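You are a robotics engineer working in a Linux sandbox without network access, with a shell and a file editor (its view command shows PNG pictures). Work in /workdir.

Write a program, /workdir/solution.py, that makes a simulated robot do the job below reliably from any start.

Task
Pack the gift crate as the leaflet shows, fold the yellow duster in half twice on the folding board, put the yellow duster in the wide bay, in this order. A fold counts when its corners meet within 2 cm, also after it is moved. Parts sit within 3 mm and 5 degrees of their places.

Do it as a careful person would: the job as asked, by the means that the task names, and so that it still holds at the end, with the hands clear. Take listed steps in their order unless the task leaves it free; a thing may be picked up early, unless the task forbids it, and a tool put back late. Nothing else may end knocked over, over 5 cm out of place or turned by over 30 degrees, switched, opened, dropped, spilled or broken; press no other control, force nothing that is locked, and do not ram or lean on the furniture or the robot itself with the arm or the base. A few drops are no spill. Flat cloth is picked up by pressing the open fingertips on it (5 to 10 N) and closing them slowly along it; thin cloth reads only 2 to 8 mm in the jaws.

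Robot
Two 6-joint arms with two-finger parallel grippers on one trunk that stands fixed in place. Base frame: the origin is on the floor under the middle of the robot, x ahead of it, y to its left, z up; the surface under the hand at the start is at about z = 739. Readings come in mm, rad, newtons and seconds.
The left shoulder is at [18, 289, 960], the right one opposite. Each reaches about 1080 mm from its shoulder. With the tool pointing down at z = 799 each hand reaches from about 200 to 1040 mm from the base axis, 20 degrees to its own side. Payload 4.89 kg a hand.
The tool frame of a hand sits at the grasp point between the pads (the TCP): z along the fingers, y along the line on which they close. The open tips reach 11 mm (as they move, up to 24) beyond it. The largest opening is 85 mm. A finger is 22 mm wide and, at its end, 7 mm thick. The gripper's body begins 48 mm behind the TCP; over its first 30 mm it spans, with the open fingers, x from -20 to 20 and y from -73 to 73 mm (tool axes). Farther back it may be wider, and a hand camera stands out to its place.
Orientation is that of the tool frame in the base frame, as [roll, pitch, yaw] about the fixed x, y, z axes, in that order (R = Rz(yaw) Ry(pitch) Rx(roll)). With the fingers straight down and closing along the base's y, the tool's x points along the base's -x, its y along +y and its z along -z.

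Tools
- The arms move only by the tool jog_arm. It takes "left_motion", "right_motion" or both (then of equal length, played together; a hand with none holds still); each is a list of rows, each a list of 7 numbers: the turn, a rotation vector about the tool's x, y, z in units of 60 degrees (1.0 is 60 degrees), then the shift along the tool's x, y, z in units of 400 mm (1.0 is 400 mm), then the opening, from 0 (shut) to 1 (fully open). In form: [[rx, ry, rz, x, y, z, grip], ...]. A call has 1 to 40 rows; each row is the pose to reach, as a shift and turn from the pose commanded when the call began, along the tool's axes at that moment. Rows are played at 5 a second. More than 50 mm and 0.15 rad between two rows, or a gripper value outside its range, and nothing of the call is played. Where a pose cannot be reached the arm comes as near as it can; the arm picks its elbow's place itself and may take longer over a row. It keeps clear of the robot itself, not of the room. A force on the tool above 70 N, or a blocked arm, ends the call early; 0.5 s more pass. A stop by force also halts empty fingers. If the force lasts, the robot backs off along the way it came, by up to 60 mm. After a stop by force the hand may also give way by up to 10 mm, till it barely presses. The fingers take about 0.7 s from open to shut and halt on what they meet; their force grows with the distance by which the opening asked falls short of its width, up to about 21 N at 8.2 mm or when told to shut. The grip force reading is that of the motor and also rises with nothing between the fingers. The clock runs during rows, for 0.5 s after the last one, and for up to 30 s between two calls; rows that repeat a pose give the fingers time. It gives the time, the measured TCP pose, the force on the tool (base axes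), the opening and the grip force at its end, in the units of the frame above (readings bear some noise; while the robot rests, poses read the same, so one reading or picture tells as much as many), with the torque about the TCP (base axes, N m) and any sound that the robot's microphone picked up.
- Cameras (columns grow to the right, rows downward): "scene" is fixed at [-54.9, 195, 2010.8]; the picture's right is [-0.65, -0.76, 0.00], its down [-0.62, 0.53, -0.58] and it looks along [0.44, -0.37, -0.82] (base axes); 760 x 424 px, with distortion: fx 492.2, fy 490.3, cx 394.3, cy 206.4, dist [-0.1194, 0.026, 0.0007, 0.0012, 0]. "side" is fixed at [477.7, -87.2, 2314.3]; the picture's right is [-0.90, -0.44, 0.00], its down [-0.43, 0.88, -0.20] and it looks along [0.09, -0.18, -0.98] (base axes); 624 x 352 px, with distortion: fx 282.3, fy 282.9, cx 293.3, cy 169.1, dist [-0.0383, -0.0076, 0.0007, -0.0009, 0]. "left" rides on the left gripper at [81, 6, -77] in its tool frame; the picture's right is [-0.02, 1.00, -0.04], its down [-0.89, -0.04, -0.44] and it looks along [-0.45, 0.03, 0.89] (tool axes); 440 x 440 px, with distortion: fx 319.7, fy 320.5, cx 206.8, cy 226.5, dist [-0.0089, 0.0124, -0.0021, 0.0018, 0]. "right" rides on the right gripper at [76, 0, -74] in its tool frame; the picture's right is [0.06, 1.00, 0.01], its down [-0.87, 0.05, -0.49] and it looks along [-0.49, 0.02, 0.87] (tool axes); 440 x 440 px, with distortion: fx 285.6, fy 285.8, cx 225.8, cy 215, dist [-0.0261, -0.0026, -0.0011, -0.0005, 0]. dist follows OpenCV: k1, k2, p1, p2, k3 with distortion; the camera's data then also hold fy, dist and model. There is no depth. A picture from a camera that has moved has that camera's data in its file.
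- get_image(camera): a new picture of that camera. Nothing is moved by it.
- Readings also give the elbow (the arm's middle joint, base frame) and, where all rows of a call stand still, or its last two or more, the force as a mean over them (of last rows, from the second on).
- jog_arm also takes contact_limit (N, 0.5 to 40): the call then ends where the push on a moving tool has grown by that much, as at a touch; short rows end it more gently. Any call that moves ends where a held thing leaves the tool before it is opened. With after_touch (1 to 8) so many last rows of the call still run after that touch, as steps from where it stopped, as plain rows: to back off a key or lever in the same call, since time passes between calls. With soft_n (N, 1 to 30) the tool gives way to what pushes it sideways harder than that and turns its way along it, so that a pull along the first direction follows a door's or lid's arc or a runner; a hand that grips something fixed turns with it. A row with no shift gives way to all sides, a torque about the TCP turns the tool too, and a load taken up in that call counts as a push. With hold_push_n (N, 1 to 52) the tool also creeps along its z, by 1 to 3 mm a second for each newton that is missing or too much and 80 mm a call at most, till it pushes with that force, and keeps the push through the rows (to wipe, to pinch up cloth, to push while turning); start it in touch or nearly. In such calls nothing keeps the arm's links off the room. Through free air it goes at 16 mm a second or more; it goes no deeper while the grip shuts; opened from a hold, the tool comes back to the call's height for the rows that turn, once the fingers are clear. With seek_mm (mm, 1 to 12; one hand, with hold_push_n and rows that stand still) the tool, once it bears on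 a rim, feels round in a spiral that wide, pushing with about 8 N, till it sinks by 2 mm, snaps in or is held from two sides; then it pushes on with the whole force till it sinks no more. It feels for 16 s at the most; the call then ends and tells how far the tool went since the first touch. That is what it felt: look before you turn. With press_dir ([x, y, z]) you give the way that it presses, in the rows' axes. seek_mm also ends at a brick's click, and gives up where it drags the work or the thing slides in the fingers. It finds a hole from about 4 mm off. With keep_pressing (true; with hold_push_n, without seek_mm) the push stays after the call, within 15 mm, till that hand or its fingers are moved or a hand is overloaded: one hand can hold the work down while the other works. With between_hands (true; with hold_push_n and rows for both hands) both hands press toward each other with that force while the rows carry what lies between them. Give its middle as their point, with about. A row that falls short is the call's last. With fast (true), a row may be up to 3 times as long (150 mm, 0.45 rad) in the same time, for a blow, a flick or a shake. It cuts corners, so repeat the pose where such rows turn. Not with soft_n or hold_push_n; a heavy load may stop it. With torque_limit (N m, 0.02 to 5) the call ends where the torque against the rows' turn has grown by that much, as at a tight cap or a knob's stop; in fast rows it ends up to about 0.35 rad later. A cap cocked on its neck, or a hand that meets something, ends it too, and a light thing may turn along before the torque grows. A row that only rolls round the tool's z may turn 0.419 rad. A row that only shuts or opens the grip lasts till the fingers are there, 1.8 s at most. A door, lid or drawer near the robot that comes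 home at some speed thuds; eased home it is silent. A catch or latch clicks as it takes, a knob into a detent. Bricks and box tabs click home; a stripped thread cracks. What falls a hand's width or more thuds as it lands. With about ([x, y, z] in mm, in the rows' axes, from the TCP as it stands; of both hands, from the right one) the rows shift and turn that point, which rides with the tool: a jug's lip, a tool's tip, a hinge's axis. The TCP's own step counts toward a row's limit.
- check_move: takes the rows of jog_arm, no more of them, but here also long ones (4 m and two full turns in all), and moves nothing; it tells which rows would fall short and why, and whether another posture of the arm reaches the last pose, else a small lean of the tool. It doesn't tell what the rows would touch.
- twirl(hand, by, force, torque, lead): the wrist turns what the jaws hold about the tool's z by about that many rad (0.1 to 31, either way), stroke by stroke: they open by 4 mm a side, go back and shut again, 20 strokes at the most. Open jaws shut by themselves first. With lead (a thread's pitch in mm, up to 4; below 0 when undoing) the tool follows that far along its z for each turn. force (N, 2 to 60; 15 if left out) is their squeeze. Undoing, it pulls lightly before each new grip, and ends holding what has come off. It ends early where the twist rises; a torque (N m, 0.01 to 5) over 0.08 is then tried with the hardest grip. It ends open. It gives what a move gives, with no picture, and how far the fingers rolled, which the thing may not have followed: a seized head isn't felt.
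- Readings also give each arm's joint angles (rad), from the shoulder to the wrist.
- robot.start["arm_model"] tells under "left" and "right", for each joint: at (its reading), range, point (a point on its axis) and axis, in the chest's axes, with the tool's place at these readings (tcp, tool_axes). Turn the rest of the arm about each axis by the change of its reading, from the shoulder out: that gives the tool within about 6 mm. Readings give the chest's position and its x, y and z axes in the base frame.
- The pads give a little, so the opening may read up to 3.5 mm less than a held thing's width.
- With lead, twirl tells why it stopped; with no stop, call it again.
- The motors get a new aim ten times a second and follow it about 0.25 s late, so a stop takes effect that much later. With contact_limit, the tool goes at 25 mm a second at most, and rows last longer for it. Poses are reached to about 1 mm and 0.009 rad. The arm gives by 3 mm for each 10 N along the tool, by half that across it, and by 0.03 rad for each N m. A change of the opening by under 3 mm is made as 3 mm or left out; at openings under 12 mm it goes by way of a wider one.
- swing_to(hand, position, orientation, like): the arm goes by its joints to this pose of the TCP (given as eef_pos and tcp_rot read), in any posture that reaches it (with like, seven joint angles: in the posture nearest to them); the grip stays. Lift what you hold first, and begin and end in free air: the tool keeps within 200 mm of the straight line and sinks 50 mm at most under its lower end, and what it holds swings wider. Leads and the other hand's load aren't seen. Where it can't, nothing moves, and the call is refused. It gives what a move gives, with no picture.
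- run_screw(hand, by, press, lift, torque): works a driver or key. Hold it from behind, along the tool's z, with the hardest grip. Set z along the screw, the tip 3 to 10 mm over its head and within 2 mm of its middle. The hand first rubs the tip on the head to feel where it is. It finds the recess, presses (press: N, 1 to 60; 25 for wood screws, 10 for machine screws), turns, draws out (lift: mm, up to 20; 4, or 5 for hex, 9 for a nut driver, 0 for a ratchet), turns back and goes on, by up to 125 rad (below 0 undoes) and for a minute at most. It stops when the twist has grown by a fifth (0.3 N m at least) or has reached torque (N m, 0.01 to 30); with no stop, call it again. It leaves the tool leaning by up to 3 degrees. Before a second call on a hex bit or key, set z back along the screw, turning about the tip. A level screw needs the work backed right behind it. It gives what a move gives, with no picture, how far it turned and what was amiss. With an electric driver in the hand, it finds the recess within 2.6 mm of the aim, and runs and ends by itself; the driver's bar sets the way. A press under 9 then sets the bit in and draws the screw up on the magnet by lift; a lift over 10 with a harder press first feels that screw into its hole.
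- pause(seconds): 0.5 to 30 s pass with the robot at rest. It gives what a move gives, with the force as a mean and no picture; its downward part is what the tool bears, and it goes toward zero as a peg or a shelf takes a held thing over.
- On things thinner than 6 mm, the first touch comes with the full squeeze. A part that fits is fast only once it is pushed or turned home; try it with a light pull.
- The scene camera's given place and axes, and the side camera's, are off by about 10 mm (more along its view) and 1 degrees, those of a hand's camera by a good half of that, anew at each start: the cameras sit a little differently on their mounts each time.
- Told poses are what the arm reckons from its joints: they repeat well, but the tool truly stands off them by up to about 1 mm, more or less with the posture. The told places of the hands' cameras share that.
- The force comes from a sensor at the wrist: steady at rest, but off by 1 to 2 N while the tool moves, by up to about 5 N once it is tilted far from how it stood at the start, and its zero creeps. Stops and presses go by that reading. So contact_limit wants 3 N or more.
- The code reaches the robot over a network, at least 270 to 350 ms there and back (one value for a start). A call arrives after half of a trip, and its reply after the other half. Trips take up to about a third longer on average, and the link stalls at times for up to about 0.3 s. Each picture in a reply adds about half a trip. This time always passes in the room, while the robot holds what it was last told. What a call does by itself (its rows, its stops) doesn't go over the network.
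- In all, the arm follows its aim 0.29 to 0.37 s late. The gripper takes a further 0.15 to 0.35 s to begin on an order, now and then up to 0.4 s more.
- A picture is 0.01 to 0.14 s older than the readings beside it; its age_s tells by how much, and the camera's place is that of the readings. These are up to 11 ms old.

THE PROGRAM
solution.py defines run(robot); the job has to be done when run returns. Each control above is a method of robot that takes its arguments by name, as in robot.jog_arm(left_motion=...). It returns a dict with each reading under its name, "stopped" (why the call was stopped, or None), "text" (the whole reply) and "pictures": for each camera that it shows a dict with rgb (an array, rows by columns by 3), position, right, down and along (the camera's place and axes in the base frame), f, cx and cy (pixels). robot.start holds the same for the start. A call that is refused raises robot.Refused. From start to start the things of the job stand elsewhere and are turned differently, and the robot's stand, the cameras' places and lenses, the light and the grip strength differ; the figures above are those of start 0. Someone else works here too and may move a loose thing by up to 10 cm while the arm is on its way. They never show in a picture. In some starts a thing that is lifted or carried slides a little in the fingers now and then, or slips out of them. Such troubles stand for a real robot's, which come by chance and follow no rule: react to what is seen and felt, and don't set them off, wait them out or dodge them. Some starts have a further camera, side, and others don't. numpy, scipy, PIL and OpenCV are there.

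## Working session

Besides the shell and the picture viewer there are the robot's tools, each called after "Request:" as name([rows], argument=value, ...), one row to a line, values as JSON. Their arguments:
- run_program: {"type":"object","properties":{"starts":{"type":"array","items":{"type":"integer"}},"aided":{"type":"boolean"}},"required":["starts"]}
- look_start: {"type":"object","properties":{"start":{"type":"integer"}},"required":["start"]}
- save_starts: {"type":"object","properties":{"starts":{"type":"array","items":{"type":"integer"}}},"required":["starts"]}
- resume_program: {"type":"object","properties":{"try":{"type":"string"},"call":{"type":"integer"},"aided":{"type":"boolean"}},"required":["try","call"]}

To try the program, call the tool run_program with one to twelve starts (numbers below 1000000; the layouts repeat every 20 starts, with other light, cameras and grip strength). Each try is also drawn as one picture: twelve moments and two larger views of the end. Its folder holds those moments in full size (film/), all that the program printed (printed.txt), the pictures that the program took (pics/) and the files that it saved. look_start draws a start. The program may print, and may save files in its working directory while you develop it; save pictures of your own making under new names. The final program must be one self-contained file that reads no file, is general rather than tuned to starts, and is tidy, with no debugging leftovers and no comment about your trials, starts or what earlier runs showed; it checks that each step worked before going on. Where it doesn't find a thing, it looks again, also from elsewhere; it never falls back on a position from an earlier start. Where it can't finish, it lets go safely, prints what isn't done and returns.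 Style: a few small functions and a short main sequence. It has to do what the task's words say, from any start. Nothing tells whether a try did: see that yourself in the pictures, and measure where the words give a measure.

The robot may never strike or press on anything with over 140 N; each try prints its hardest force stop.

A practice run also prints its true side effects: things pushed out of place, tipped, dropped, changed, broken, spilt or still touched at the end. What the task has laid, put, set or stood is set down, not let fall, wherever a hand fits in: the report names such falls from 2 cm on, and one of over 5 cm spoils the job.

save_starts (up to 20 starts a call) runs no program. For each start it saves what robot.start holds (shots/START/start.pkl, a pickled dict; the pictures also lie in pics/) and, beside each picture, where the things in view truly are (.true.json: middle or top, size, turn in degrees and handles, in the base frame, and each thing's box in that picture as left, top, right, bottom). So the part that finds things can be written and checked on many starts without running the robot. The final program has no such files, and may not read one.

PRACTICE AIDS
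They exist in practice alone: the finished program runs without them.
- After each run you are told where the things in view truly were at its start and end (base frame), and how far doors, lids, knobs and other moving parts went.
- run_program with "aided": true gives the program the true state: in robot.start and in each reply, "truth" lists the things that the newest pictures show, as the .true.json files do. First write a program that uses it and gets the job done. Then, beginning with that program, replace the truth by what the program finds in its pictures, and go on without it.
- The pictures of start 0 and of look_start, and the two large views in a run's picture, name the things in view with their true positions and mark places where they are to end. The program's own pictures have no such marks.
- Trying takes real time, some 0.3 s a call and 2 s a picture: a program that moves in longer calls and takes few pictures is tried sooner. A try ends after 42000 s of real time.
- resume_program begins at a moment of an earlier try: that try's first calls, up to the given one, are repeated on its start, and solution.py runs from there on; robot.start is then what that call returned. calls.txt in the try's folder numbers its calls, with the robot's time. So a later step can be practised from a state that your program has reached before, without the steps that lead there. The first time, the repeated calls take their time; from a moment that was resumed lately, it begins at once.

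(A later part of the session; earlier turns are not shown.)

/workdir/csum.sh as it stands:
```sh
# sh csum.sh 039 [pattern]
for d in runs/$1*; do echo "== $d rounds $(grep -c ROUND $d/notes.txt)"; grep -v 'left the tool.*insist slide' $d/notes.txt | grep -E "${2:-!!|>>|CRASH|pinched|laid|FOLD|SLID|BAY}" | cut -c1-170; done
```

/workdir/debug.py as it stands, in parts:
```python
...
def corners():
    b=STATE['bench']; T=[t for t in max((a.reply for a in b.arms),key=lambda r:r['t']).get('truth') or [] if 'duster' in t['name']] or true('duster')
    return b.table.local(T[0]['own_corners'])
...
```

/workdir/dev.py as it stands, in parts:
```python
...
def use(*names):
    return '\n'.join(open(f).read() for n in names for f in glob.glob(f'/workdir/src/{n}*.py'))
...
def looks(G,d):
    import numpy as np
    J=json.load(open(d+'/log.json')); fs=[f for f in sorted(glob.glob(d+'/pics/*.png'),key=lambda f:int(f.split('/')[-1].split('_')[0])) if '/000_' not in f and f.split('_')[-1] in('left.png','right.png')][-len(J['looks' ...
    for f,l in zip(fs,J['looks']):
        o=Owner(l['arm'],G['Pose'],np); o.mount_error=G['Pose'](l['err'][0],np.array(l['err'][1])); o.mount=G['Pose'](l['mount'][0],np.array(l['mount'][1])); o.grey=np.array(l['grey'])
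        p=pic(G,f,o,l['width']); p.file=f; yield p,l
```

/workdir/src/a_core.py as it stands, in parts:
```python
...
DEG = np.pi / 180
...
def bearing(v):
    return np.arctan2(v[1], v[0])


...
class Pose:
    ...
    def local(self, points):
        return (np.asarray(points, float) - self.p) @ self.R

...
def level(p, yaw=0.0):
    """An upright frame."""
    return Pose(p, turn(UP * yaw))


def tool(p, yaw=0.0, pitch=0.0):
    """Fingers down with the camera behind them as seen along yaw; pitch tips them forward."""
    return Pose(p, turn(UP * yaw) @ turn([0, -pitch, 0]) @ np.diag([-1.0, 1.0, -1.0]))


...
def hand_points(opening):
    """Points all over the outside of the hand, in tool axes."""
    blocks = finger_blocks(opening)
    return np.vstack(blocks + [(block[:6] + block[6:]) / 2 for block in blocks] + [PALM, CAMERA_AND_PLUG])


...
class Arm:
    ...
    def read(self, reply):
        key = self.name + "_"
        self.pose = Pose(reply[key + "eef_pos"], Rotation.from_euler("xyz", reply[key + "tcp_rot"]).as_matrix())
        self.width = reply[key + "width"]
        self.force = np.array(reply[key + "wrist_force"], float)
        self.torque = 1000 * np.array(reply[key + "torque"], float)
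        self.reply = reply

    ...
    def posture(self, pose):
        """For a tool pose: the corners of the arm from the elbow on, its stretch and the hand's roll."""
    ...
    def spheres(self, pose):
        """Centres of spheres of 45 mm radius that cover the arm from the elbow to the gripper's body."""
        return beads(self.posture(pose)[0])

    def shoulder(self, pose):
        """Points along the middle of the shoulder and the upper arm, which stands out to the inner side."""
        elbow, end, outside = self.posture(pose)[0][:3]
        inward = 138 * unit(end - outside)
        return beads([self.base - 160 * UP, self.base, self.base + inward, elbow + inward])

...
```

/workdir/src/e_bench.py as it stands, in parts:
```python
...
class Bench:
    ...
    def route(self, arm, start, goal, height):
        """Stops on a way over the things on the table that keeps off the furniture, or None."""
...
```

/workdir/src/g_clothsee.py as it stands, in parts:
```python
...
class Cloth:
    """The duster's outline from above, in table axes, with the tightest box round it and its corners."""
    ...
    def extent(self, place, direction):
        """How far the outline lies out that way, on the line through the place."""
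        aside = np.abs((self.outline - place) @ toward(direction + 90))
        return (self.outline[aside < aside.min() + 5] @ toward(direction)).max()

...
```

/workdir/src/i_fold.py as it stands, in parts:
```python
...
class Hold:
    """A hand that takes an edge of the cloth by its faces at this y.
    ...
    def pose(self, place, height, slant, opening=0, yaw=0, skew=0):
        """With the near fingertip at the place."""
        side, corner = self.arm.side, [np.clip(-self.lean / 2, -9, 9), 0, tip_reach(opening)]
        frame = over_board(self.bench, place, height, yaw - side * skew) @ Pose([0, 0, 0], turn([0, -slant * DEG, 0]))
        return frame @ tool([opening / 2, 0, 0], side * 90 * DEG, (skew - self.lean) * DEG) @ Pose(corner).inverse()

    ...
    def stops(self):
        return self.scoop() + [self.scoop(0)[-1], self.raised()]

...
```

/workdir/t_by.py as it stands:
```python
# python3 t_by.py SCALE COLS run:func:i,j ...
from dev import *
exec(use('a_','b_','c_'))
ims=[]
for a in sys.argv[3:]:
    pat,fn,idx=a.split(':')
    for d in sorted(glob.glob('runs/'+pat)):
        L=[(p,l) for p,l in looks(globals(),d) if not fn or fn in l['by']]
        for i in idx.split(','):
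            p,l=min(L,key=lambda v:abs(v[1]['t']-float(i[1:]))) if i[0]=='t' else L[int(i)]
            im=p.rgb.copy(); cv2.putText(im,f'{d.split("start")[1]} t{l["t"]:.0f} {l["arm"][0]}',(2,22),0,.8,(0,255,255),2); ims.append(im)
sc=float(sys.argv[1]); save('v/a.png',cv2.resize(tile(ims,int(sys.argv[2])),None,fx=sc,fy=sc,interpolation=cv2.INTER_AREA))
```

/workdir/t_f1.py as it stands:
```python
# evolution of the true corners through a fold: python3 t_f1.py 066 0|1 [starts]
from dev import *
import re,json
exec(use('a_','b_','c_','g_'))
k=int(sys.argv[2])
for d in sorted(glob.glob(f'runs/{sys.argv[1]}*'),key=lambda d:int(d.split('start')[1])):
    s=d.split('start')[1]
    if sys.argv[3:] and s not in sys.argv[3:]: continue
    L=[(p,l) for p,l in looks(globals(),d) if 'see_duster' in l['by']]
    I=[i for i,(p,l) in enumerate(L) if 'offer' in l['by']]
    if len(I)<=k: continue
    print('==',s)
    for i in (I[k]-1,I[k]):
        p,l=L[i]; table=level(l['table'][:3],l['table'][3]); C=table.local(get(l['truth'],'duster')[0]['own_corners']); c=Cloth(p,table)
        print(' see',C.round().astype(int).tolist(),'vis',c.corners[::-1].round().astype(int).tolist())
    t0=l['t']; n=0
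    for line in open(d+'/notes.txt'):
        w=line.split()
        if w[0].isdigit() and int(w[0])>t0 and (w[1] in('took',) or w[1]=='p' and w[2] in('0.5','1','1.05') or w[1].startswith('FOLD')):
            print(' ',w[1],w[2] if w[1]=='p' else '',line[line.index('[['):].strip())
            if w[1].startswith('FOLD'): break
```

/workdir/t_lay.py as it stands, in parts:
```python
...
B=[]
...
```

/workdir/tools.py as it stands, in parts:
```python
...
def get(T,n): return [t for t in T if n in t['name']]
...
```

Request:
run_program(starts=[2,63,10,14,15,16,17,18,19], aided=true)

```text
start 2: the program ran to its end; ended at 303 s after 160 calls; force stops 0; side effects: duster is still touched; picture: runs/067_start2/film.png
truly, at the start (base frame, mm): long pale divider middle [713.0, 52.0, 764.0], turned -77.0 degrees; short dark divider middle [648.0, 41.0, 764.0], turned -76.0 degrees; long pale divider middle [746.0, 60.0, 764.0], turned -77.0 degrees; short dark divider middle [683.0, 36.0, 764.0], turned -77.0 degrees; name board middle [614.0, 38.0, 764.0], turned -74.0 degrees; feed bottle middle [501.0, 56.0, 783.0], turned -84.0 degrees; twine spool middle [497.0, -128.0, 771.0], turned -44.0 degrees; oil bottle middle [430.0, 38.0, 783.0], turned 61.0 degrees; seedling pot middle [576.0, -70.0, 771.0], turned -84.0 degrees; wax jar middle [527.0, -1.0, 770.0], turned 102.0 degrees; seedling pot middle [448.0, -63.0, 771.0], turned -60.0 degrees; yellow duster middle [439.0, 507.0, 761.0], its own corners [[501.0, 590.0, 759.0], [524.0, 527.0, 752.0], [342.0, 417.0, 746.0], [409.0, 580.0, 754.0]], 34% lying open; folding board top [462.0, 516.0, 745.0], turned -77.0 degrees; wide bay top [468.0, 241.0, 746.0], turned -83.0 degrees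; gift crate middle [524.0, 248.0, 763.0], turned -83.0 degrees; wooden pot middle [888.0, -220.0, 1208.0], turned -74.0 degrees
truly, at the end (base frame, mm): long pale divider middle [713.0, 52.0, 764.0], turned -77.0 degrees; short dark divider middle [648.0, 41.0, 764.0], turned -76.0 degrees; long pale divider middle [746.0, 60.0, 764.0], turned -77.0 degrees; short dark divider middle [683.0, 36.0, 764.0], turned -77.0 degrees; name board middle [614.0, 38.0, 764.0], turned -74.0 degrees; feed bottle middle [501.0, 56.0, 783.0], turned -84.0 degrees; twine spool middle [497.0, -128.0, 771.0], turned -44.0 degrees; oil bottle middle [430.0, 38.0, 783.0], turned 61.0 degrees; seedling pot middle [576.0, -70.0, 771.0], turned -84.0 degrees; wax jar middle [527.0, -1.0, 770.0], turned 102.0 degrees; seedling pot middle [448.0, -63.0, 771.0], turned -60.0 degrees; yellow duster middle [379.0, 479.0, 746.0], its own corners [[529.0, 374.0, 746.0], [285.0, 339.0, 766.0], [228.0, 584.0, 744.0], [486.0, 625.0, 746.0]], 95% lying open; folding board top [462.0, 516.0, 745.0], turned -77.0 degrees; wide bay top [468.0, 241.0, 746.0], turned -83.0 degrees; gift crate middle [524.0, 248.0, 763.0], turned -83.0 degrees

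start 63: the program ran to its end; ended at 266 s after 140 calls; force stops 0; side effects: duster is still touched; picture: runs/067_start63/film.png
truly, at the start (base frame, mm): long pale divider middle [584.0, -97.0, 767.0], turned -84.0 degrees; short dark divider middle [616.0, -94.0, 767.0], turned -84.0 degrees; long pale divider middle [712.0, -84.0, 767.0], turned -84.0 degrees; short dark divider middle [648.0, -90.0, 767.0], turned -84.0 degrees; name board middle [680.0, -87.0, 767.0], turned -84.0 degrees; feed bottle middle [511.0, -72.0, 785.0], turned -146.0 degrees; twine spool middle [452.0, -74.0, 774.0], turned -22.0 degrees; oil bottle middle [380.0, -57.0, 785.0], turned 131.0 degrees; seedling pot middle [538.0, -181.0, 773.0], turned 64.0 degrees; wax jar middle [444.0, -208.0, 773.0], turned 36.0 degrees; seedling pot middle [389.0, -124.0, 773.0], turned 104.0 degrees; yellow duster middle [515.0, 427.0, 766.0], its own corners [[591.0, 508.0, 758.0], [596.0, 433.0, 765.0], [417.0, 363.0, 749.0], [501.0, 491.0, 772.0]], 31% lying open; folding board top [493.0, 406.0, 749.0], turned -84.0 degrees; wide bay top [455.0, 139.0, 749.0], turned -94.0 degrees; leaflet middle [857.0, 157.0, 883.0], turned -76.0 degrees; wooden pot middle [819.0, -379.0, 1215.0], turned -82.0 degrees
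truly, at the end (base frame, mm): long pale divider middle [584.0, -97.0, 767.0], turned -84.0 degrees; short dark divider middle [616.0, -94.0, 767.0], turned -84.0 degrees; long pale divider middle [712.0, -84.0, 767.0], turned -84.0 degrees; short dark divider middle [648.0, -90.0, 767.0], turned -84.0 degrees; name board middle [680.0, -87.0, 767.0], turned -84.0 degrees; feed bottle middle [511.0, -72.0, 785.0], turned -146.0 degrees; twine spool middle [452.0, -74.0, 774.0], turned -22.0 degrees; oil bottle middle [380.0, -57.0, 785.0], turned 131.0 degrees; seedling pot middle [538.0, -181.0, 773.0], turned 64.0 degrees; wax jar middle [444.0, -208.0, 773.0], turned 36.0 degrees; seedling pot middle [389.0, -124.0, 773.0], turned 104.0 degrees; yellow duster middle [396.0, 425.0, 750.0], its own corners [[536.0, 310.0, 749.0], [291.0, 290.0, 770.0], [258.0, 542.0, 732.0], [512.0, 567.0, 749.0]], 93% lying open; folding board top [493.0, 406.0, 749.0], turned -84.0 degrees; wide bay top [455.0, 139.0, 749.0], turned -94.0 degrees; gift crate middle [510.0, 136.0, 766.0], turned -94.0 degrees

start 10: the program ran to its end; ended at 296 s after 153 calls; force stops 0; side effects: none; picture: runs/067_start10/film.png
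truly, at the start (base frame, mm): long pale divider middle [532.0, -216.0, 764.0], turned 81.0 degrees; short dark divider middle [568.0, -222.0, 764.0], turned -99.0 degrees; long pale divider middle [677.0, -239.0, 764.0], turned -99.0 degrees; short dark divider middle [604.0, -227.0, 764.0], turned -99.0 degrees; name board middle [643.0, -220.0, 764.0], turned 79.0 degrees; feed bottle middle [402.0, -130.0, 785.0], turned -2.0 degrees; twine spool middle [503.0, -115.0, 772.0], turned 140.0 degrees; oil bottle middle [508.0, -338.0, 785.0], turned -96.0 degrees; seedling pot middle [574.0, -341.0, 771.0], turned 100.0 degrees; wax jar middle [459.0, -165.0, 771.0], turned 77.0 degrees; seedling pot middle [367.0, -243.0, 771.0], turned 83.0 degrees; yellow duster middle [582.0, 302.0, 760.0], its own corners [[636.0, 367.0, 743.0], [676.0, 305.0, 747.0], [487.0, 250.0, 743.0], [546.0, 374.0, 743.0]], 30% lying open; wide bay top [458.0, 22.0, 743.0], turned -97.0 degrees; wooden pot middle [695.0, -550.0, 1207.0], turned -97.0 degrees; gift crate middle [520.0, 14.0, 763.0], turned -97.0 degrees; leaflet middle [822.0, -36.0, 862.0], turned -98.0 degrees
truly, at the end (base frame, mm): long pale divider middle [532.0, -216.0, 764.0], turned 81.0 degrees; short dark divider middle [568.0, -222.0, 764.0], turned -99.0 degrees; long pale divider middle [677.0, -239.0, 764.0], turned -99.0 degrees; short dark divider middle [604.0, -227.0, 764.0], turned -99.0 degrees; name board middle [643.0, -220.0, 764.0], turned 79.0 degrees; feed bottle middle [402.0, -130.0, 785.0], turned -2.0 degrees; twine spool middle [503.0, -115.0, 772.0], turned 140.0 degrees; oil bottle middle [508.0, -338.0, 785.0], turned -96.0 degrees; seedling pot middle [574.0, -341.0, 771.0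], turned 100.0 degrees; wax jar middle [459.0, -165.0, 771.0], turned 77.0 degrees; seedling pot middle [367.0, -243.0, 771.0], turned 83.0 degrees; yellow duster middle [502.0, 318.0, 744.0], its own corners [[614.0, 176.0, 743.0], [363.0, 210.0, 741.0], [389.0, 464.0, 735.0], [646.0, 427.0, 743.0]], 95% lying open; folding board top [582.0, 292.0, 742.0], turned -99.0 degrees; wide bay top [458.0, 22.0, 743.0], turned -97.0 degrees; gift crate middle [520.0, 14.0, 763.0], turned -97.0 degrees

start 14: the program ran to its end; ended at 728 s after 373 calls; force stops 0; side effects: none; picture: runs/067_start14/film.png
truly, at the start (base frame, mm): long pale divider middle [785.0, -79.0, 776.0], turned -86.0 degrees; short dark divider middle [713.0, -75.0, 776.0], turned -84.0 degrees; long pale divider middle [751.0, -88.0, 776.0], turned 97.0 degrees; short dark divider middle [820.0, -64.0, 776.0], turned 96.0 degrees; name board middle [677.0, -78.0, 776.0], turned -84.0 degrees; feed bottle middle [514.0, -119.0, 796.0], turned -104.0 degrees; twine spool middle [600.0, -24.0, 783.0], turned -82.0 degrees; oil bottle middle [497.0, -200.0, 796.0], turned 105.0 degrees; seedling pot middle [617.0, -189.0, 783.0], turned -56.0 degrees; wax jar middle [510.0, -30.0, 782.0], turned -107.0 degrees; seedling pot middle [606.0, -104.0, 783.0], turned -79.0 degrees; yellow duster middle [613.0, 396.0, 772.0], its own corners [[679.0, 491.0, 769.0], [695.0, 417.0, 769.0], [538.0, 304.0, 755.0], [510.0, 427.0, 755.0]], 33% lying open; folding board top [595.0, 426.0, 755.0], turned -84.0 degrees; wide bay top [555.0, 130.0, 756.0], turned -90.0 degrees; gift crate middle [616.0, 130.0, 775.0], turned -90.0 degrees; wooden pot middle [918.0, -361.0, 1217.0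], turned -82.0 degrees
truly, at the end (base frame, mm): long pale divider middle [785.0, -79.0, 776.0], turned -86.0 degrees; short dark divider middle [713.0, -75.0, 776.0], turned -84.0 degrees; long pale divider middle [751.0, -88.0, 776.0], turned 97.0 degrees; short dark divider middle [820.0, -64.0, 776.0], turned 96.0 degrees; name board middle [677.0, -78.0, 776.0], turned -84.0 degrees; feed bottle middle [514.0, -119.0, 796.0], turned -104.0 degrees; twine spool middle [600.0, -24.0, 783.0], turned -82.0 degrees; oil bottle middle [497.0, -200.0, 796.0], turned 105.0 degrees; seedling pot middle [617.0, -189.0, 783.0], turned -56.0 degrees; wax jar middle [510.0, -30.0, 782.0], turned -107.0 degrees; seedling pot middle [606.0, -104.0, 783.0], turned -79.0 degrees; yellow duster middle [454.0, 357.0, 767.0], its own corners [[498.0, 269.0, 757.0], [509.0, 315.0, 755.0], [488.0, 312.0, 756.0], [494.0, 305.0, 756.0]], 18% lying open; folding board top [595.0, 426.0, 755.0], turned -84.0 degrees; wide bay top [555.0, 130.0, 756.0], turned -90.0 degrees; gift crate middle [616.0, 130.0, 775.0], turned -90.0 degrees

start 15: the program ran to its end; ended at 612 s after 300 calls; force stops 0; side effects: none; picture: runs/067_start15/film.png
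truly, at the start (base frame, mm): long pale divider middle [698.0, -300.0, 770.0], turned 85.0 degrees; short dark divider middle [768.0, -306.0, 770.0], turned 85.0 degrees; long pale divider middle [627.0, -286.0, 770.0], turned -95.0 degrees; short dark divider middle [733.0, -294.0, 770.0], turned 85.0 degrees; name board middle [663.0, -297.0, 770.0], turned 85.0 degrees; feed bottle middle [703.0, -430.0, 790.0], turned 36.0 degrees; twine spool middle [447.0, -239.0, 778.0], turned 125.0 degrees; oil bottle middle [426.0, -344.0, 790.0], turned -72.0 degrees; seedling pot middle [564.0, -397.0, 777.0], turned -113.0 degrees; wax jar middle [535.0, -313.0, 777.0], turned -73.0 degrees; seedling pot middle [553.0, -202.0, 777.0], turned 85.0 degrees; yellow duster middle [627.0, 192.0, 766.0], its own corners [[680.0, 298.0, 766.0], [702.0, 229.0, 767.0], [557.0, 103.0, 750.0], [537.0, 246.0, 751.0]], 34% lying open; folding board top [637.0, 217.0, 750.0], turned -95.0 degrees; wide bay top [534.0, -64.0, 751.0], turned -92.0 degrees; gift crate middle [594.0, -67.0, 769.0], turned -92.0 degrees; wooden pot middle [812.0, -616.0, 1215.0], turned -93.0 degrees
truly, at the end (base frame, mm): long pale divider middle [698.0, -300.0, 770.0], turned 85.0 degrees; short dark divider middle [768.0, -306.0, 770.0], turned 85.0 degrees; long pale divider middle [627.0, -286.0, 770.0], turned -95.0 degrees; short dark divider middle [733.0, -294.0, 770.0], turned 85.0 degrees; name board middle [663.0, -297.0, 770.0], turned 85.0 degrees; feed bottle middle [703.0, -430.0, 790.0], turned 36.0 degrees; twine spool middle [447.0, -239.0, 778.0], turned 125.0 degrees; oil bottle middle [426.0, -344.0, 790.0], turned -72.0 degrees; seedling pot middle [564.0, -397.0, 777.0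], turned -113.0 degrees; wax jar middle [535.0, -313.0, 777.0], turned -73.0 degrees; seedling pot middle [553.0, -202.0, 777.0], turned 85.0 degrees; yellow duster middle [433.0, 148.0, 750.0], its own corners [[465.0, 81.0, 752.0], [447.0, 109.0, 748.0], [464.0, 85.0, 747.0], [464.0, 76.0, 745.0]], 17% lying open; folding board top [637.0, 217.0, 750.0], turned -95.0 degrees; wide bay top [534.0, -64.0, 751.0], turned -92.0 degrees; gift crate middle [594.0, -67.0, 769.0], turned -92.0 degrees

start 16: the program ran to its end; ended at 532 s after 270 calls; force stops 0; side effects: none; picture: runs/067_start16/film.png
truly, at the start (base frame, mm): long pale divider middle [654.0, -365.0, 756.0], turned -97.0 degrees; short dark divider middle [584.0, -356.0, 756.0], turned -97.0 degrees; long pale divider middle [689.0, -369.0, 756.0], turned -97.0 degrees; short dark divider middle [551.0, -342.0, 756.0], turned 82.0 degrees; name board middle [619.0, -360.0, 756.0], turned 83.0 degrees; feed bottle middle [376.0, -310.0, 776.0], turned -155.0 degrees; twine spool middle [460.0, -279.0, 764.0], turned -144.0 degrees; oil bottle middle [750.0, -434.0, 776.0], turned -111.0 degrees; seedling pot middle [488.0, -374.0, 763.0], turned 30.0 degrees; wax jar middle [379.0, -426.0, 763.0], turned -175.0 degrees; seedling pot middle [408.0, -368.0, 763.0], turned 59.0 degrees; yellow duster middle [565.0, 167.0, 753.0], its own corners [[657.0, 207.0, 741.0], [653.0, 131.0, 748.0], [440.0, 138.0, 736.0], [592.0, 226.0, 747.0]], 31% lying open; folding board top [582.0, 159.0, 736.0], turned -97.0 degrees; wide bay top [459.0, -123.0, 737.0], turned -101.0 degrees; gift crate middle [518.0, -134.0, 755.0], turned -101.0 degrees; leaflet middle [881.0, -173.0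, 859.0], turned -103.0 degrees
truly, at the end (base frame, mm): long pale divider middle [654.0, -365.0, 756.0], turned -97.0 degrees; short dark divider middle [584.0, -356.0, 756.0], turned -97.0 degrees; long pale divider middle [689.0, -369.0, 756.0], turned -97.0 degrees; short dark divider middle [551.0, -342.0, 756.0], turned 82.0 degrees; name board middle [619.0, -360.0, 756.0], turned 83.0 degrees; feed bottle middle [376.0, -310.0, 776.0], turned -155.0 degrees; twine spool middle [460.0, -279.0, 764.0], turned -144.0 degrees; oil bottle middle [750.0, -434.0, 776.0], turned -111.0 degrees; seedling pot middle [488.0, -374.0, 763.0], turned 30.0 degrees; wax jar middle [379.0, -426.0, 763.0], turned -175.0 degrees; seedling pot middle [408.0, -368.0, 763.0], turned 59.0 degrees; yellow duster middle [383.0, 127.0, 738.0], its own corners [[419.0, 64.0, 745.0], [406.0, 66.0, 740.0], [407.0, 61.0, 737.0], [409.0, 60.0, 737.0]], 16% lying open; folding board top [582.0, 159.0, 736.0], turned -97.0 degrees; wide bay top [459.0, -123.0, 737.0], turned -101.0 degrees; gift crate middle [518.0, -134.0, 755.0], turned -101.0 degrees; wooden pot middle [719.0, -680.0, 1202.0], turned -95.0 degrees

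start 17: the program ran to its end; ended at 705 s after 357 calls; force stops 0; side effects: none; picture: runs/067_start17/film.png
truly, at the start (base frame, mm): long pale divider middle [770.0, -334.0, 769.0], turned -93.0 degrees; short dark divider middle [702.0, -330.0, 769.0], turned -93.0 degrees; long pale divider middle [803.0, -336.0, 769.0], turned -93.0 degrees; short dark divider middle [736.0, -337.0, 769.0], turned -91.0 degrees; name board middle [669.0, -329.0, 769.0], turned -93.0 degrees; feed bottle middle [501.0, -344.0, 788.0], turned 110.0 degrees; twine spool middle [571.0, -255.0, 776.0], turned -96.0 degrees; oil bottle middle [473.0, -214.0, 788.0], turned -116.0 degrees; seedling pot middle [623.0, -432.0, 776.0], turned -78.0 degrees; wax jar middle [467.0, -416.0, 775.0], turned -11.0 degrees; seedling pot middle [592.0, -375.0, 776.0], turned -85.0 degrees; yellow duster middle [652.0, 225.0, 766.0], its own corners [[739.0, 288.0, 762.0], [727.0, 206.0, 754.0], [546.0, 185.0, 751.0], [614.0, 319.0, 751.0]], 35% lying open; folding board top [660.0, 182.0, 750.0], turned -93.0 degrees; wide bay top [564.0, -109.0, 751.0], turned -102.0 degrees; gift crate middle [620.0, -121.0, 768.0], turned -102.0 degrees
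truly, at the end (base frame, mm): long pale divider middle [770.0, -334.0, 769.0], turned -93.0 degrees; short dark divider middle [702.0, -330.0, 769.0], turned -93.0 degrees; long pale divider middle [803.0, -336.0, 769.0], turned -93.0 degrees; short dark divider middle [736.0, -337.0, 769.0], turned -91.0 degrees; name board middle [669.0, -329.0, 769.0], turned -93.0 degrees; feed bottle middle [501.0, -344.0, 788.0], turned 110.0 degrees; twine spool middle [571.0, -255.0, 776.0], turned -96.0 degrees; oil bottle middle [473.0, -214.0, 788.0], turned -116.0 degrees; seedling pot middle [623.0, -432.0, 776.0], turned -78.0 degrees; wax jar middle [467.0, -416.0, 775.0], turned -11.0 degrees; seedling pot middle [592.0, -375.0, 776.0], turned -85.0 degrees; yellow duster middle [522.0, 106.0, 763.0], its own corners [[580.0, 11.0, 758.0], [606.0, 74.0, 751.0], [582.0, 69.0, 751.0], [522.0, 58.0, 751.0]], 28% lying open; folding board top [660.0, 182.0, 750.0], turned -93.0 degrees; wide bay top [564.0, -109.0, 751.0], turned -102.0 degrees; gift crate middle [620.0, -121.0, 768.0], turned -102.0 degrees

start 18: the program ran to its end; ended at 646 s after 325 calls; force stops 0; side effects: none; picture: runs/067_start18/film.png
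truly, at the start (base frame, mm): long pale divider middle [797.0, -71.0, 771.0], turned -78.0 degrees; short dark divider middle [722.0, -72.0, 771.0], turned -78.0 degrees; long pale divider middle [831.0, -49.0, 771.0], turned -78.0 degrees; short dark divider middle [758.0, -64.0, 771.0], turned -78.0 degrees; name board middle [685.0, -80.0, 771.0], turned -78.0 degrees; feed bottle middle [533.0, -170.0, 793.0], turned -108.0 degrees; twine spool middle [468.0, -50.0, 779.0], turned -133.0 degrees; oil bottle middle [562.0, -32.0, 793.0], turned 16.0 degrees; seedling pot middle [758.0, -198.0, 779.0], turned -172.0 degrees; wax jar middle [633.0, -210.0, 778.0], turned -98.0 degrees; seedling pot middle [607.0, -124.0, 779.0], turned 73.0 degrees; yellow duster middle [536.0, 347.0, 765.0], its own corners [[554.0, 463.0, 771.0], [609.0, 414.0, 754.0], [471.0, 249.0, 750.0], [509.0, 396.0, 769.0]], 32% lying open; folding board top [550.0, 412.0, 750.0], turned -78.0 degrees; wide bay top [556.0, 109.0, 751.0], turned -68.0 degrees; wooden pot middle [959.0, -333.0, 1213.0], turned -76.0 degrees; gift crate middle [615.0, 134.0, 770.0], turned -68.0 degrees
truly, at the end (base frame, mm): long pale divider middle [797.0, -71.0, 771.0], turned -78.0 degrees; short dark divider middle [722.0, -72.0, 771.0], turned -78.0 degrees; long pale divider middle [831.0, -49.0, 771.0], turned -78.0 degrees; short dark divider middle [758.0, -64.0, 771.0], turned -78.0 degrees; name board middle [685.0, -80.0, 771.0], turned -78.0 degrees; feed bottle middle [533.0, -170.0, 793.0], turned -108.0 degrees; twine spool middle [468.0, -50.0, 779.0], turned -133.0 degrees; oil bottle middle [562.0, -32.0, 793.0], turned 16.0 degrees; seedling pot middle [758.0, -198.0, 779.0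], turned -172.0 degrees; wax jar middle [633.0, -210.0, 778.0], turned -98.0 degrees; seedling pot middle [607.0, -124.0, 779.0], turned 73.0 degrees; yellow duster middle [383.0, 293.0, 752.0], its own corners [[445.0, 255.0, 761.0], [424.0, 246.0, 752.0], [427.0, 236.0, 751.0], [413.0, 226.0, 745.0]], 18% lying open; folding board top [550.0, 412.0, 750.0], turned -78.0 degrees; wide bay top [556.0, 109.0, 751.0], turned -68.0 degrees; gift crate middle [615.0, 134.0, 770.0], turned -68.0 degrees

start 19: the program ran to its end; ended at 523 s after 265 calls; force stops 0; side effects: none; picture: runs/067_start19/film.png
truly, at the start (base frame, mm): long pale divider middle [810.0, -266.0, 755.0], turned -92.0 degrees; short dark divider middle [740.0, -271.0, 755.0], turned -91.0 degrees; long pale divider middle [844.0, -254.0, 755.0], turned -91.0 degrees; short dark divider middle [775.0, -271.0, 755.0], turned -91.0 degrees; name board middle [705.0, -270.0, 755.0], turned -91.0 degrees; feed bottle middle [519.0, -257.0, 775.0], turned 136.0 degrees; twine spool middle [609.0, -166.0, 763.0], turned -139.0 degrees; oil bottle middle [626.0, -239.0, 775.0], turned -83.0 degrees; seedling pot middle [738.0, -385.0, 762.0], turned -152.0 degrees; wax jar middle [662.0, -353.0, 762.0], turned -65.0 degrees; seedling pot middle [573.0, -313.0, 762.0], turned 152.0 degrees; yellow duster middle [656.0, 215.0, 751.0], its own corners [[744.0, 301.0, 750.0], [744.0, 229.0, 745.0], [563.0, 155.0, 736.0], [555.0, 273.0, 736.0]], 35% lying open; folding board top [679.0, 240.0, 736.0], turned -91.0 degrees; wide bay top [589.0, -32.0, 736.0], turned -99.0 degrees; gift crate middle [648.0, -41.0, 754.0], turned -99.0 degrees
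truly, at the end (base frame, mm): long pale divider middle [810.0, -266.0, 755.0], turned -92.0 degrees; short dark divider middle [740.0, -271.0, 755.0], turned -91.0 degrees; long pale divider middle [844.0, -254.0, 755.0], turned -91.0 degrees; short dark divider middle [775.0, -271.0, 755.0], turned -91.0 degrees; name board middle [705.0, -270.0, 755.0], turned -91.0 degrees; feed bottle middle [519.0, -257.0, 775.0], turned 136.0 degrees; twine spool middle [609.0, -166.0, 763.0], turned -139.0 degrees; oil bottle middle [626.0, -239.0, 775.0], turned -83.0 degrees; seedling pot middle [738.0, -385.0, 762.0], turned -152.0 degrees; wax jar middle [662.0, -353.0, 762.0], turned -65.0 degrees; seedling pot middle [573.0, -313.0, 762.0], turned 152.0 degrees; yellow duster middle [495.0, 183.0, 739.0], its own corners [[543.0, 131.0, 740.0], [524.0, 137.0, 737.0], [510.0, 106.0, 733.0], [508.0, 112.0, 732.0]], 18% lying open; folding board top [679.0, 240.0, 736.0], turned -91.0 degrees; wide bay top [589.0, -32.0, 736.0], turned -99.0 degrees; gift crate middle [648.0, -41.0, 754.0], turned -99.0 degrees
```

```bash
cd /workdir && sh csum.sh 067 'CRASH|FOLD|drift|PUT|!!|V [bsl]' | grep -v 'V back' | sed 's/, /,/g' | cut -c1-130; grep -h refused runs/067*/notes.txt | cut -c1-330 | awk 'NR%2==1' | head -16
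```

```text
== runs/067_start10 rounds 2
296 PUT BACK
296 CRASH [('run',1808),('fold_duster',1686),('first_fold',1620),('fold',1594),('insist',1341),('move',345),('play',1714),('play',
== runs/067_start14 rounds 1
205 !! left None [0.74 0.21 7.24] press slide
288 drift -1 [ 0. 16.] [  40.  -104.4]
288 drift 1 [ -8. -25.] [ 38. 108.]
329 FOLD1 [17,31,208,256,225,239] [[35,-117,6],[36,-100,9],[33,108,8],[30,140,7]]
446 drift -1 [-8. -1.] [32. 16.]
476 FOLD2 [11,25,1,18,12,25] [[16,16,15],[8,20,8],[8,20,7],[33,19,7]]
483 !! left None [1.03 0.38 7.65] press slide
520 V left 3.1 shut [[-5,4,1],[-5,3,1],[-3,-1,0],[-3,-2,0]]
523 V left up [[-8,-1,0],[-8,0,0],[-8,0,1],[-8,-2,0]]
548 !! left None [0.23 0.45 7.35] press slide
580 V base 2.9 shut [[-13,0,1],[-6,0,0],[-3,-3,0],[-2,-4,0]]
583 V base up [[-7,3,-4],[-6,4,0],[-6,3,0],[-7,3,0]]
645 V short 4.7 shut [[-16,-2,-5],[-11,1,-1],[-1,2,0],[0,3,0]]
648 V short up [[-14,8,9],[-1,-1,12],[-8,-1,0],[-8,1,-1]]
708 V lift 3.9 shut [[-5,1,-1],[-5,0,2],[-2,0,1],[1,-1,0]]
711 V lift up [[-14,7,7],[-6,0,9],[-8,-4,2],[-9,-3,0]]
== runs/067_start15 rounds 1
293 drift -1 [-7. 28.] [ 32.99 -69.99]
293 drift 1 [-10.  -9.] [ 28. 154.]
335 FOLD1 [22,13,233,259,254,239] [[31,-90,6],[23,-70,9],[14,164,13],[25,169,8]]
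388 !! left None [ 1.29 -0.69  6.96] press slide
428 drift -1 [-7. 30.] [ 27.99 -32.  ]
462 FOLD2 [20,13,32,32,20,44] [[22,-32,21],[14,-18,8],[30,-47,10],[29,-60,8]]
506 V short 6.4 shut [[-14,-7,-1],[-11,-3,0],[-4,0,1],[-3,-1,0]]
509 V short up [[-9,-4,-1],[-6,0,0],[-7,-1,0],[-7,-1,0]]
569 V lift 2.8 shut [[-6,-1,-3],[0,6,0],[10,5,2],[10,5,0]]
572 V lift up [[-9,-1,-7],[-10,0,0],[-6,2,1],[-6,1,0]]
611 CRASH [('run',1813),('offer',1526),('slide',1375),('see_duster',1776),('see_duster',1295),('__init__',1238)] Failed('the duste
== runs/067_start16 rounds 1
285 drift -1 [-8. -7.] [ 36.   -91.09]
285 drift 1 [ -5. -30.] [ 33. 148.]
326 FOLD1 [7,9,246,258,249,255] [[38,-90,5],[33,-86,9],[27,160,6],[27,169,6]]
416 drift -1 [-7.  0.] [ 30.6  -51.78]
449 FOLD2 [4,3,9,11,8,12] [[23,-52,13],[22,-48,12],[28,-52,6],[31,-54,5]]
490 V left 8.1 shut [[-3,3,0],[-3,2,0],[-4,1,0],[-3,3,0]]
493 V left up [[-11,-1,-1],[-12,-1,-1],[-12,-1,0],[-13,-1,0]]
531 CRASH [('run',1813),('offer',1526),('slide',1375),('see_duster',1776),('see_duster',1295),('__init__',1238)] Failed('the duste
== runs/067_start17 rounds 2
302 drift -1 [-4.  3.] [  38.96 -109.49]
302 drift 1 [ -5. -30.] [ 33.   120.99]
342 FOLD1 [37,21,248,260,243,265] [[47,-108,6],[12,-114,15],[27,135,19],[22,151,7]]
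432 drift -1 [-2. -2.] [ 43.   -57.84]
466 FOLD2 [51,18,53,10,15,42] [[38,-59,14],[51,-10,6],[24,-56,8],[41,-52,8]]
507 V base 3.2 shut [[-18,-1,2],[-15,3,0],[-7,2,0],[-7,4,0]]
510 V base up [[-3,-5,-6],[-2,-2,0],[-7,0,0],[-9,-2,-2]]
564 V short 3.2 shut [[-33,-8,-2],[-26,-2,0],[-14,-6,0],[-2,1,0]]
568 V short up [[-7,-5,-5],[4,-2,0],[3,3,0],[1,1,0]]
623 V lift 3.2 shut [[-6,0,-1],[-9,0,0],[2,1,0],[1,0,0]]
626 V lift up [[-12,-5,-4],[-5,-1,0],[-5,-1,0],[-3,1,0]]
684 V left 6.1 shut [[-12,2,0],[-14,9,0],[1,1,0],[1,0,-1]]
687 V left up [[-5,-3,-7],[-2,-1,0],[-6,6,0],[-12,5,0]]
== runs/067_start18 rounds 1
307 drift -1 [-4. 20.] [ 33.99 -35.4 ]
307 drift 1 [ -8. -18.] [ 33.4 182. ]
348 FOLD1 [29,7,232,254,257,230] [[28,-60,5],[29,-34,21],[21,198,1],[28,195,0]]
473 drift -1 [ 3. 30.] [ 45.99 -67.9 ]
508 FOLD2 [11,19,13,39,22,30] [[59,-68,15],[51,-73,7],[49,-86,5],[33,-97,5]]
548 V short 7.2 shut [[-11,-10,0],[-1,0,0],[-1,0,0],[-1,0,0]]
551 V short up [[-8,-3,0],[-10,-2,0],[-10,-2,0],[-11,-1,0]]
607 V lift 2.9 shut [[-3,0,0],[-2,-1,0],[-2,0,0],[-2,0,0]]
610 V lift up [[-13,-5,0],[-12,-3,0],[-12,-3,0],[-13,-1,0]]
645 CRASH [('run',1813),('offer',1526),('slide',1375),('see_duster',1776),('see_duster',1295),('__init__',1238)] Failed('the duste
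== runs/067_start19 rounds 1
282 drift -1 [ 4. -1.] [  33.06 -126.  ]
282 drift 1 [ -3. -14.] [ 43. 123.]
322 FOLD1 [10,11,254,261,257,257] [[31,-128,6],[25,-124,13],[46,129,8],[35,133,7]]
409 drift -1 [-2. 28.] [ 35.  -33.1]
444 FOLD2 [9,7,35,27,33,28] [[40,-28,14],[37,-24,6],[30,-59,7],[31,-52,6]]
485 V base 5.2 shut [[-9,-2,-2],[-8,0,0],[-5,1,0],[-5,1,0]]
488 V base up [[-8,-1,2],[-8,0,0],[-9,0,0],[-9,0,0]]
523 CRASH [('run',1813),('offer',1526),('slide',1375),('see_duster',1776),('see_duster',1295),('__init__',1238)] Failed('the duste
== runs/067_start2 rounds 1
299 CRASH [('run',1808),('fold_duster',1686),('first_fold',1620),('fold',1590),('reach_out',1511)] Failed("no hand gets at the dus
== runs/067_start63 rounds 1
263 CRASH [('run',1808),('fold_duster',1686),('first_fold',1620),('fold',1590),('reach_out',1511)] Failed("no hand gets at the dus
299 refused left 92 45 0 48 18 18 left hand would fall short: row 9, 10, 11, 12, 13, 14, 15 (row 9: the arm would meet the other arm; short by 45.0 mm and 0.07 rad; no clear posture reaches the last pose from here; it does with the tool turned by [-0.175, -0.175, 0.07] rad about the base axes)
299 refused left 92 45 0 40 17 18 left hand would fall short: row 9, 10, 11, 12, 13, 14, 15 (row 9: the arm would meet the other arm; short by 45.0 mm and 0.07 rad; no clear posture reaches the last pose from here; it does with the tool turned by [-0.175, -0.175, 0.07] rad about the base axes)
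299 refused left 92 55 30 48 10 18 left hand would fall short: row 9, 10, 11, 12, 13, 14, 15, 16, 17, 18, 19, 24 (row 9: the arm would meet the other arm; short by 45.0 mm and 0.07 rad; no clear posture reaches the last pose from here; it does with the tool turned by [-0.017, -0.157, 0.209] rad
299 refused left 92 55 30 40 10 18 left hand would fall short: row 9, 10, 11, 12, 13, 14, 15, 16, 17, 18, 19, 24 (row 9: the arm would meet the other arm; short by 45.0 mm and 0.07 rad; no clear posture reaches the last pose from here; it does with the tool turned by [-0.017, -0.157, 0.209] rad
299 refused left 92 30 0 48 -99 False False
299 refused left 92 30 15 48 -99 False False
299 refused left 92 30 30 48 -99 False False
299 refused left 92 45 15 48 -99 False False
299 refused left 92 45 30 48 -99 False False
263 refused left 128 45 0 48 18 17 left hand would fall short: row 10, 11, 12, 16, 17, 18, 19, 20, 21, 22, 23 (row 10: the arm would meet the other arm; short by 70.0 mm and 0.105 rad; another posture of the arm reaches the last pose)
263 refused left 128 45 0 40 17 17 left hand would fall short: row 10, 11, 12, 16, 17, 18, 19, 20, 21, 22, 23 (row 10: the arm would meet the other arm; short by 70.0 mm and 0.105 rad; another posture of the arm reaches the last pose)
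263 refused left 128 55 0 48 2 17 left hand would fall short: row 10, 11, 12 (row 10: the arm would meet the other arm; short by 70.0 mm and 0.105 rad; another posture of the arm reaches the last pose)
263 refused left 128 30 0 48 -99 False False
263 refused left 128 30 15 48 -99 False False
263 refused left 128 30 30 48 -99 False False
263 refused left 128 45 15 48 -99 False False
```

```bash
cd /workdir
python3 t_by.py 0.5 6 '067_start14:turn_over:0,1,2' '067_start15:turn_over:0,1,2' '067_start17:turn_over:0,1,2' '067_start18:turn_over:0,1,2'; tail -5 runs/067_start10/notes.txt | cut -c1-200
```

```text
274   see 0.95 [269. 273.] 1.069 2 [253 255 253 256]
284 hold right -89 0 0 48 -19
296 took 0.0 [253, 259, 255, 253, 365, 356] [[50, -111, 5], [-203, -116, 3], [-216, 139, -3], [44, 141, 5]]
296 PUT BACK
296 CRASH [('run', 1808), ('fold_duster', 1686), ('first_fold', 1620), ('fold', 1594), ('insist', 1341), ('move', 345), ('play', 1714), ('play', 317)] StopIteration()
```

View /workdir/v/a.png

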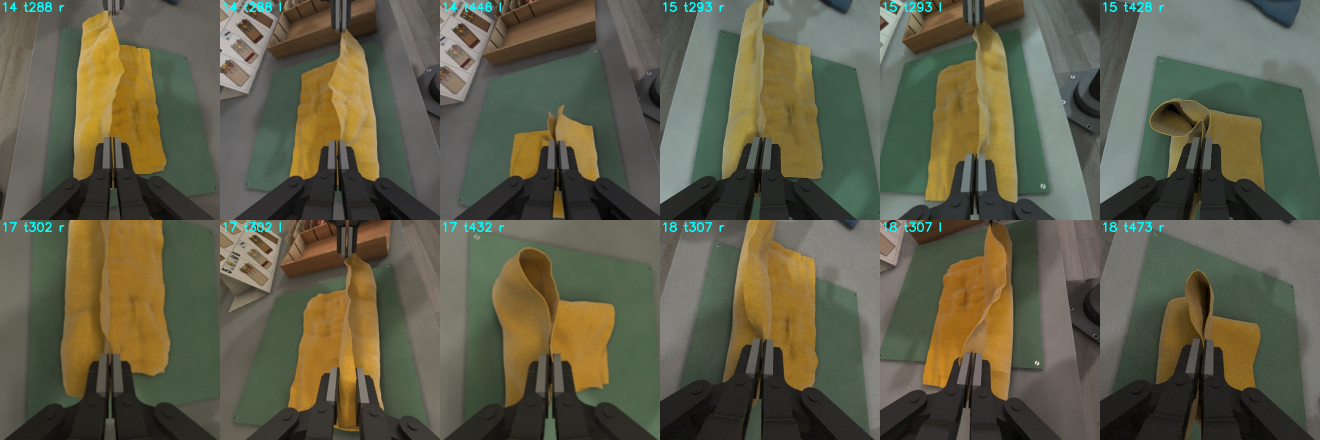

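```bash
cd /workdir && cat > t_f3.py <<'E'
from dev import *
exec(use('a_','b_','c_','g_'))
for d in sorted(glob.glob(f'runs/{sys.argv[1]}*'),key=lambda d:int(d.split('start')[1])):
    L=looks(globals(),d); out=[d[-2:]]
    for i,(p,l) in enumerate(L):
        if 'see_duster' in l['by']: last=p,l
        if 'turn_over' in l['by']:
            table=level(l['table'][:3],l['table'][3]); c=Cloth(last[0],table); n=Cloth(p,table)
            C0,C1=(table.local(get(x['truth'],'duster')[0]['own_corners']) for x in (last[1],l))
            seen=1 if l['arm']=='right' else -1; side=-seen if 'first_fold' in l['by'] else -1
            k=np.where((C0[:,0]>-100)&(side*(C0[:,1]-c.centre[1])>0))[0]; v=c.corners[0 if side>0 else 3]; w=c.corners[0 if seen>0 else 3]
            x=n.extent(v-[0,20*side],0); dy=seen*(n.extent(w-[25,0],90*seen)-c.extent(w-[20,0],90*seen))
            out+=['|',l['arm'][0],'x %.0f (moved %.0f) dy %.0f/%.0f'%(x-C1[k,0].mean(),(C1-C0)[k,0].mean(),dy,(C1-C0)[k,1].mean())]
    print(*out)
E
python3 t_f3.py 067;  python3 t_f1.py 067 0 17 15| sed 's/, /,/g'; grep -h took runs/067*/notes.txt | cut -d' ' -f3 | xargs
```

```text
t2
10
14 | r x 10 (moved -2) dy 11/3 | l x 6 (moved -11) dy -139/9 | l x 14 (moved -8) dy -0/-0
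15 | r x 5 (moved -6) dy 15/7 | l x 6 (moved -12) dy -162/8 | r x 3 (moved -5) dy -2/2
16 | r x 11 (moved -14) dy -92/-11 | l x -129 (moved -3) dy -175/-6 | r x 1 (moved -8) dy -3/-1
17 | r x 9 (moved -6) dy -13/3 | l x -84 (moved -4) dy -147/4 | r x 11 (moved -3) dy 1/-1
18 | r x 7 (moved -7) dy -2/-5 | l x 5 (moved -8) dy -9/-2 | r x 1 (moved -4) dy 2/2
19 | r x 9 (moved 5) dy 4/0 | l x 9 (moved -4) dy -8/-0 | r x 2 (moved -4) dy 1/-0
63
== 15
 see [[95,-94,6],[-160,-95,6],[-174,155,2],[82,166,7]] vis [[94,-94],[-160,-97],[-177,153],[84,168]]
 see [[35,-95,6],[-215,-88,-7],[-218,162,-11],[33,160,7]] vis [[34,-95],[-215,-88],[-220,154],[36,162]]
  took  [[36,-96,6],[-212,-92,23],[-219,162,-11],[33,160,7]]
  took  [[29,-88,6],[-212,-92,24],[-208,158,15],[21,168,7]]
  p 0.5 [[29,-88,6],[-98,-92,109],[-97,157,98],[21,168,7]]
  p 1 [[29,-88,6],[17,-65,32],[0,147,23],[22,169,7]]
  p 1.05 [[29,-88,6],[22,-68,11],[-1,153,25],[22,169,7]]
  FOLD1  [[31,-90,6],[23,-70,9],[14,164,13],[25,169,8]]
== 17
 see [[89,-105,6],[-162,-109,5],[-184,143,1],[75,154,6]] vis [[90,-103],[-161,-111],[-186,143],[77,157]]
 see [[36,-109,6],[-211,-105,-4],[-224,148,-12],[32,146,6]] vis [[35,-108],[-204,-111],[-224,143],[35,148]]
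  took  [[35,-111,6],[-211,-104,23],[-224,148,-12],[32,145,6]]
  took  [[29,-107,6],[-211,-103,23],[-222,148,26],[26,150,6]]
  p 0.5 [[29,-107,6],[-95,-104,107],[-111,148,107],[28,150,6]]
  p 1 [[45,-108,6],[28,-100,28],[4,119,36],[23,150,6]]
  p 1.05 [[46,-108,6],[12,-114,15],[26,134,22],[22,151,7]]
  FOLD1  [[47,-108,6],[12,-114,15],[27,135,19],[22,151,7]]
0.0 1.6 1.6 2.1 1.6 2.0 2.0 2.0 1.7 2.0 1.7 12.8 2.0 1.6 1.6 1.9 1.5 1.5 2.0 1.7 1.7
```

```bash
cd /workdir && cat t_lay.py | head -30; cat t_e4.py; grep -h 'hold ' runs/067_start{2,63}/notes.txt; cat > t_e5.py <<'E'
exec(open('t_lay.py').read())
np.set_printoptions(suppress=True,linewidth=200)
for s,yr,R,yl in ((2,-107,(30,15,40),92),(3,-62,(30,15,40),128)):
    b=B[s]; b.front=-204.5; L=b.left; b.left.rest = tool(b.table([-790, b.table.local(b.left.base)[1] + 400, 300]), 120 * DEG)
    print(s,b.table.local(L.base).round(),b.table.local(b.right.base).round())
    hr=Hold(b,b.right,yr,*R); hl=Hold(b,L,yl,45,0,48); way=b.route(L,L.rest,hl.stops()[0],115)+hl.stops()
    for sl in (15,-5):
        r=hr.pose(hr.place+[3,0],10,sl); rs,rh=b.right.spheres(r),r(hand_points(0))
        print(' slant',sl)
        for n,f in (('sh-sph',lambda p:cdist(L.shoulder(p),rs)),('sh-hand',lambda p:cdist(L.shoulder(p),rh)),('sph-sph',lambda p:cdist(L.spheres(p),rs))):
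            print('  ',n,[int(f(p).min()) for p in way[5:]])
    print('  swing',[int((bearing(L.posture(p)[0][1]-L.base)-b.table.yaw)/DEG) for p in way[5:]])
E
python3 t_e5.py
```

```text
from dev import *
import pickle
exec(use('a_','b_','c_','d_','e_','f_','g_','h_','i_'))
def note(*a): pass
B=[]
for s,t in sorted(pickle.load(open('cal/tables.pkl','rb')).values(),key=lambda v:v[0]):
    class Rb: start=pickle.load(open(f'shots/{s}/start.pkl','rb'))
    b=Bench(Rb); b.table=level(t[:3],t[3]); b.front=-204.5; b.s=s
    T=[t for f in glob.glob(f'shots/{s}/pics/*.true.json') for t in (lambda j:j if isinstance(j,list) else j.get('things',[]))(json.load(open(f)))]
    c=[t for t in T if 'gift crate' in t['name']][0]; b.T=T
    b.crate=Crate(); b.crate.scale=c['size'][0]/176; b.crate.pose=level([*c['centre'][:2],t[2]],t[3]+wrap((c['yaw']+90)*DEG-t[3],np.pi/2))
    for p in b.parts: p.scale=b.crate.scale; p.pose=seat_of(b,p); b.packed.append(p)
    B.append(b)
from t_lay import *
import time
def show(b,arm,y,leans=None):
    h=min(holds_at(b,arm,y,leans),key=Hold.strain); return '%s%2d/%2d/%2d r%3d s%3d'%(arm.name[0],h.lean,h.skew,h.slant,min(h.room(p,72) for p in h.stops()),h.lowest_slant(h.place+[245,0],14,-30))
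for b in sorted(B,key=lambda b:b.table([-204,-80,0])[0]):
    L,R=b.arms; t0=time.time()
    L.rest=tool(b.table([-790,b.table.local(L.base)[1]+400,300]),120*DEG)
    y=best_place(b,{L:100,R:-100},range(-20,71,10))[1]
    (_,y2),arm=min([(best_place(b,{arm:-15},range(-70,91,10)),arm) for arm in b.arms[::-1]],key=lambda p:p[0])
    wall=b.table.local(b.crate.pose(b.crate.scale*b.crate.outer))[:2,1].round()
    print('%2d'%(b.s%20),'%3d'%y,show(b,L,y+100),show(b,R,y-100),'| %3d'%y2,show(b,arm,y2-15),'|',show(b,R,-70,(0,15,25)),wall,round(time.time()-t0))
287 hold right -106 30 15 40 41
251 hold right -69 30 30 40 0
2 [-413.   -3.  220.] [-602. -822.  220.]
 slant 15
   sh-sph [236, 213, 187, 164, 145, 133, 139, 148, 159, 173, 190, 190, 190, 190, 208, 210, 210, 224, 179]
   sh-hand [120, 100, 75, 56, 47, 51, 48, 48, 53, 63, 78, 78, 78, 78, 96, 98, 98, 109, 68]
   sph-sph [388, 392, 410, 435, 458, 476, 465, 450, 434, 401, 355, 348, 346, 346, 352, 353, 349, 361, 352]
 slant -5
   sh-sph [250, 224, 198, 178, 165, 158, 161, 166, 174, 186, 201, 201, 201, 201, 219, 221, 221, 234, 191]
   sh-hand [135, 112, 90, 77, 78, 87, 81, 77, 76, 81, 93, 93, 93, 93, 108, 110, 110, 121, 85]
   sph-sph [409, 419, 442, 468, 490, 503, 493, 480, 444, 398, 357, 351, 349, 349, 358, 359, 354, 370, 355]
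  swing [112, 101, 88, 77, 66, 57, 62, 68, 74, 82, 90, 90, 90, 90, 98, 99, 99, 105, 85]
3 [-429.   59.  216.] [-517. -776.  216.]
 slant 15
   sh-sph [246, 220, 195, 176, 161, 166, 172, 179, 188, 200, 200, 200, 200, 219, 222, 222, 237, 189]
   sh-hand [131, 105, 81, 63, 55, 57, 60, 66, 74, 85, 85, 85, 85, 105, 107, 107, 123, 75]
   sph-sph [409, 421, 442, 465, 485, 472, 459, 442, 404, 346, 339, 337, 337, 343, 345, 340, 352, 343]
 slant -5
   sh-sph [259, 233, 210, 193, 182, 185, 190, 195, 203, 214, 214, 214, 214, 232, 235, 235, 250, 204]
   sh-hand [144, 122, 105, 95, 95, 94, 94, 96, 101, 108, 108, 108, 108, 121, 123, 123, 136, 101]
   sph-sph [436, 452, 475, 498, 515, 505, 492, 460, 403, 348, 342, 340, 340, 350, 351, 346, 361, 346]
  swing [107, 96, 84, 74, 64, 68, 71, 76, 80, 86, 86, 86, 86, 95, 97, 97, 103, 81]
```

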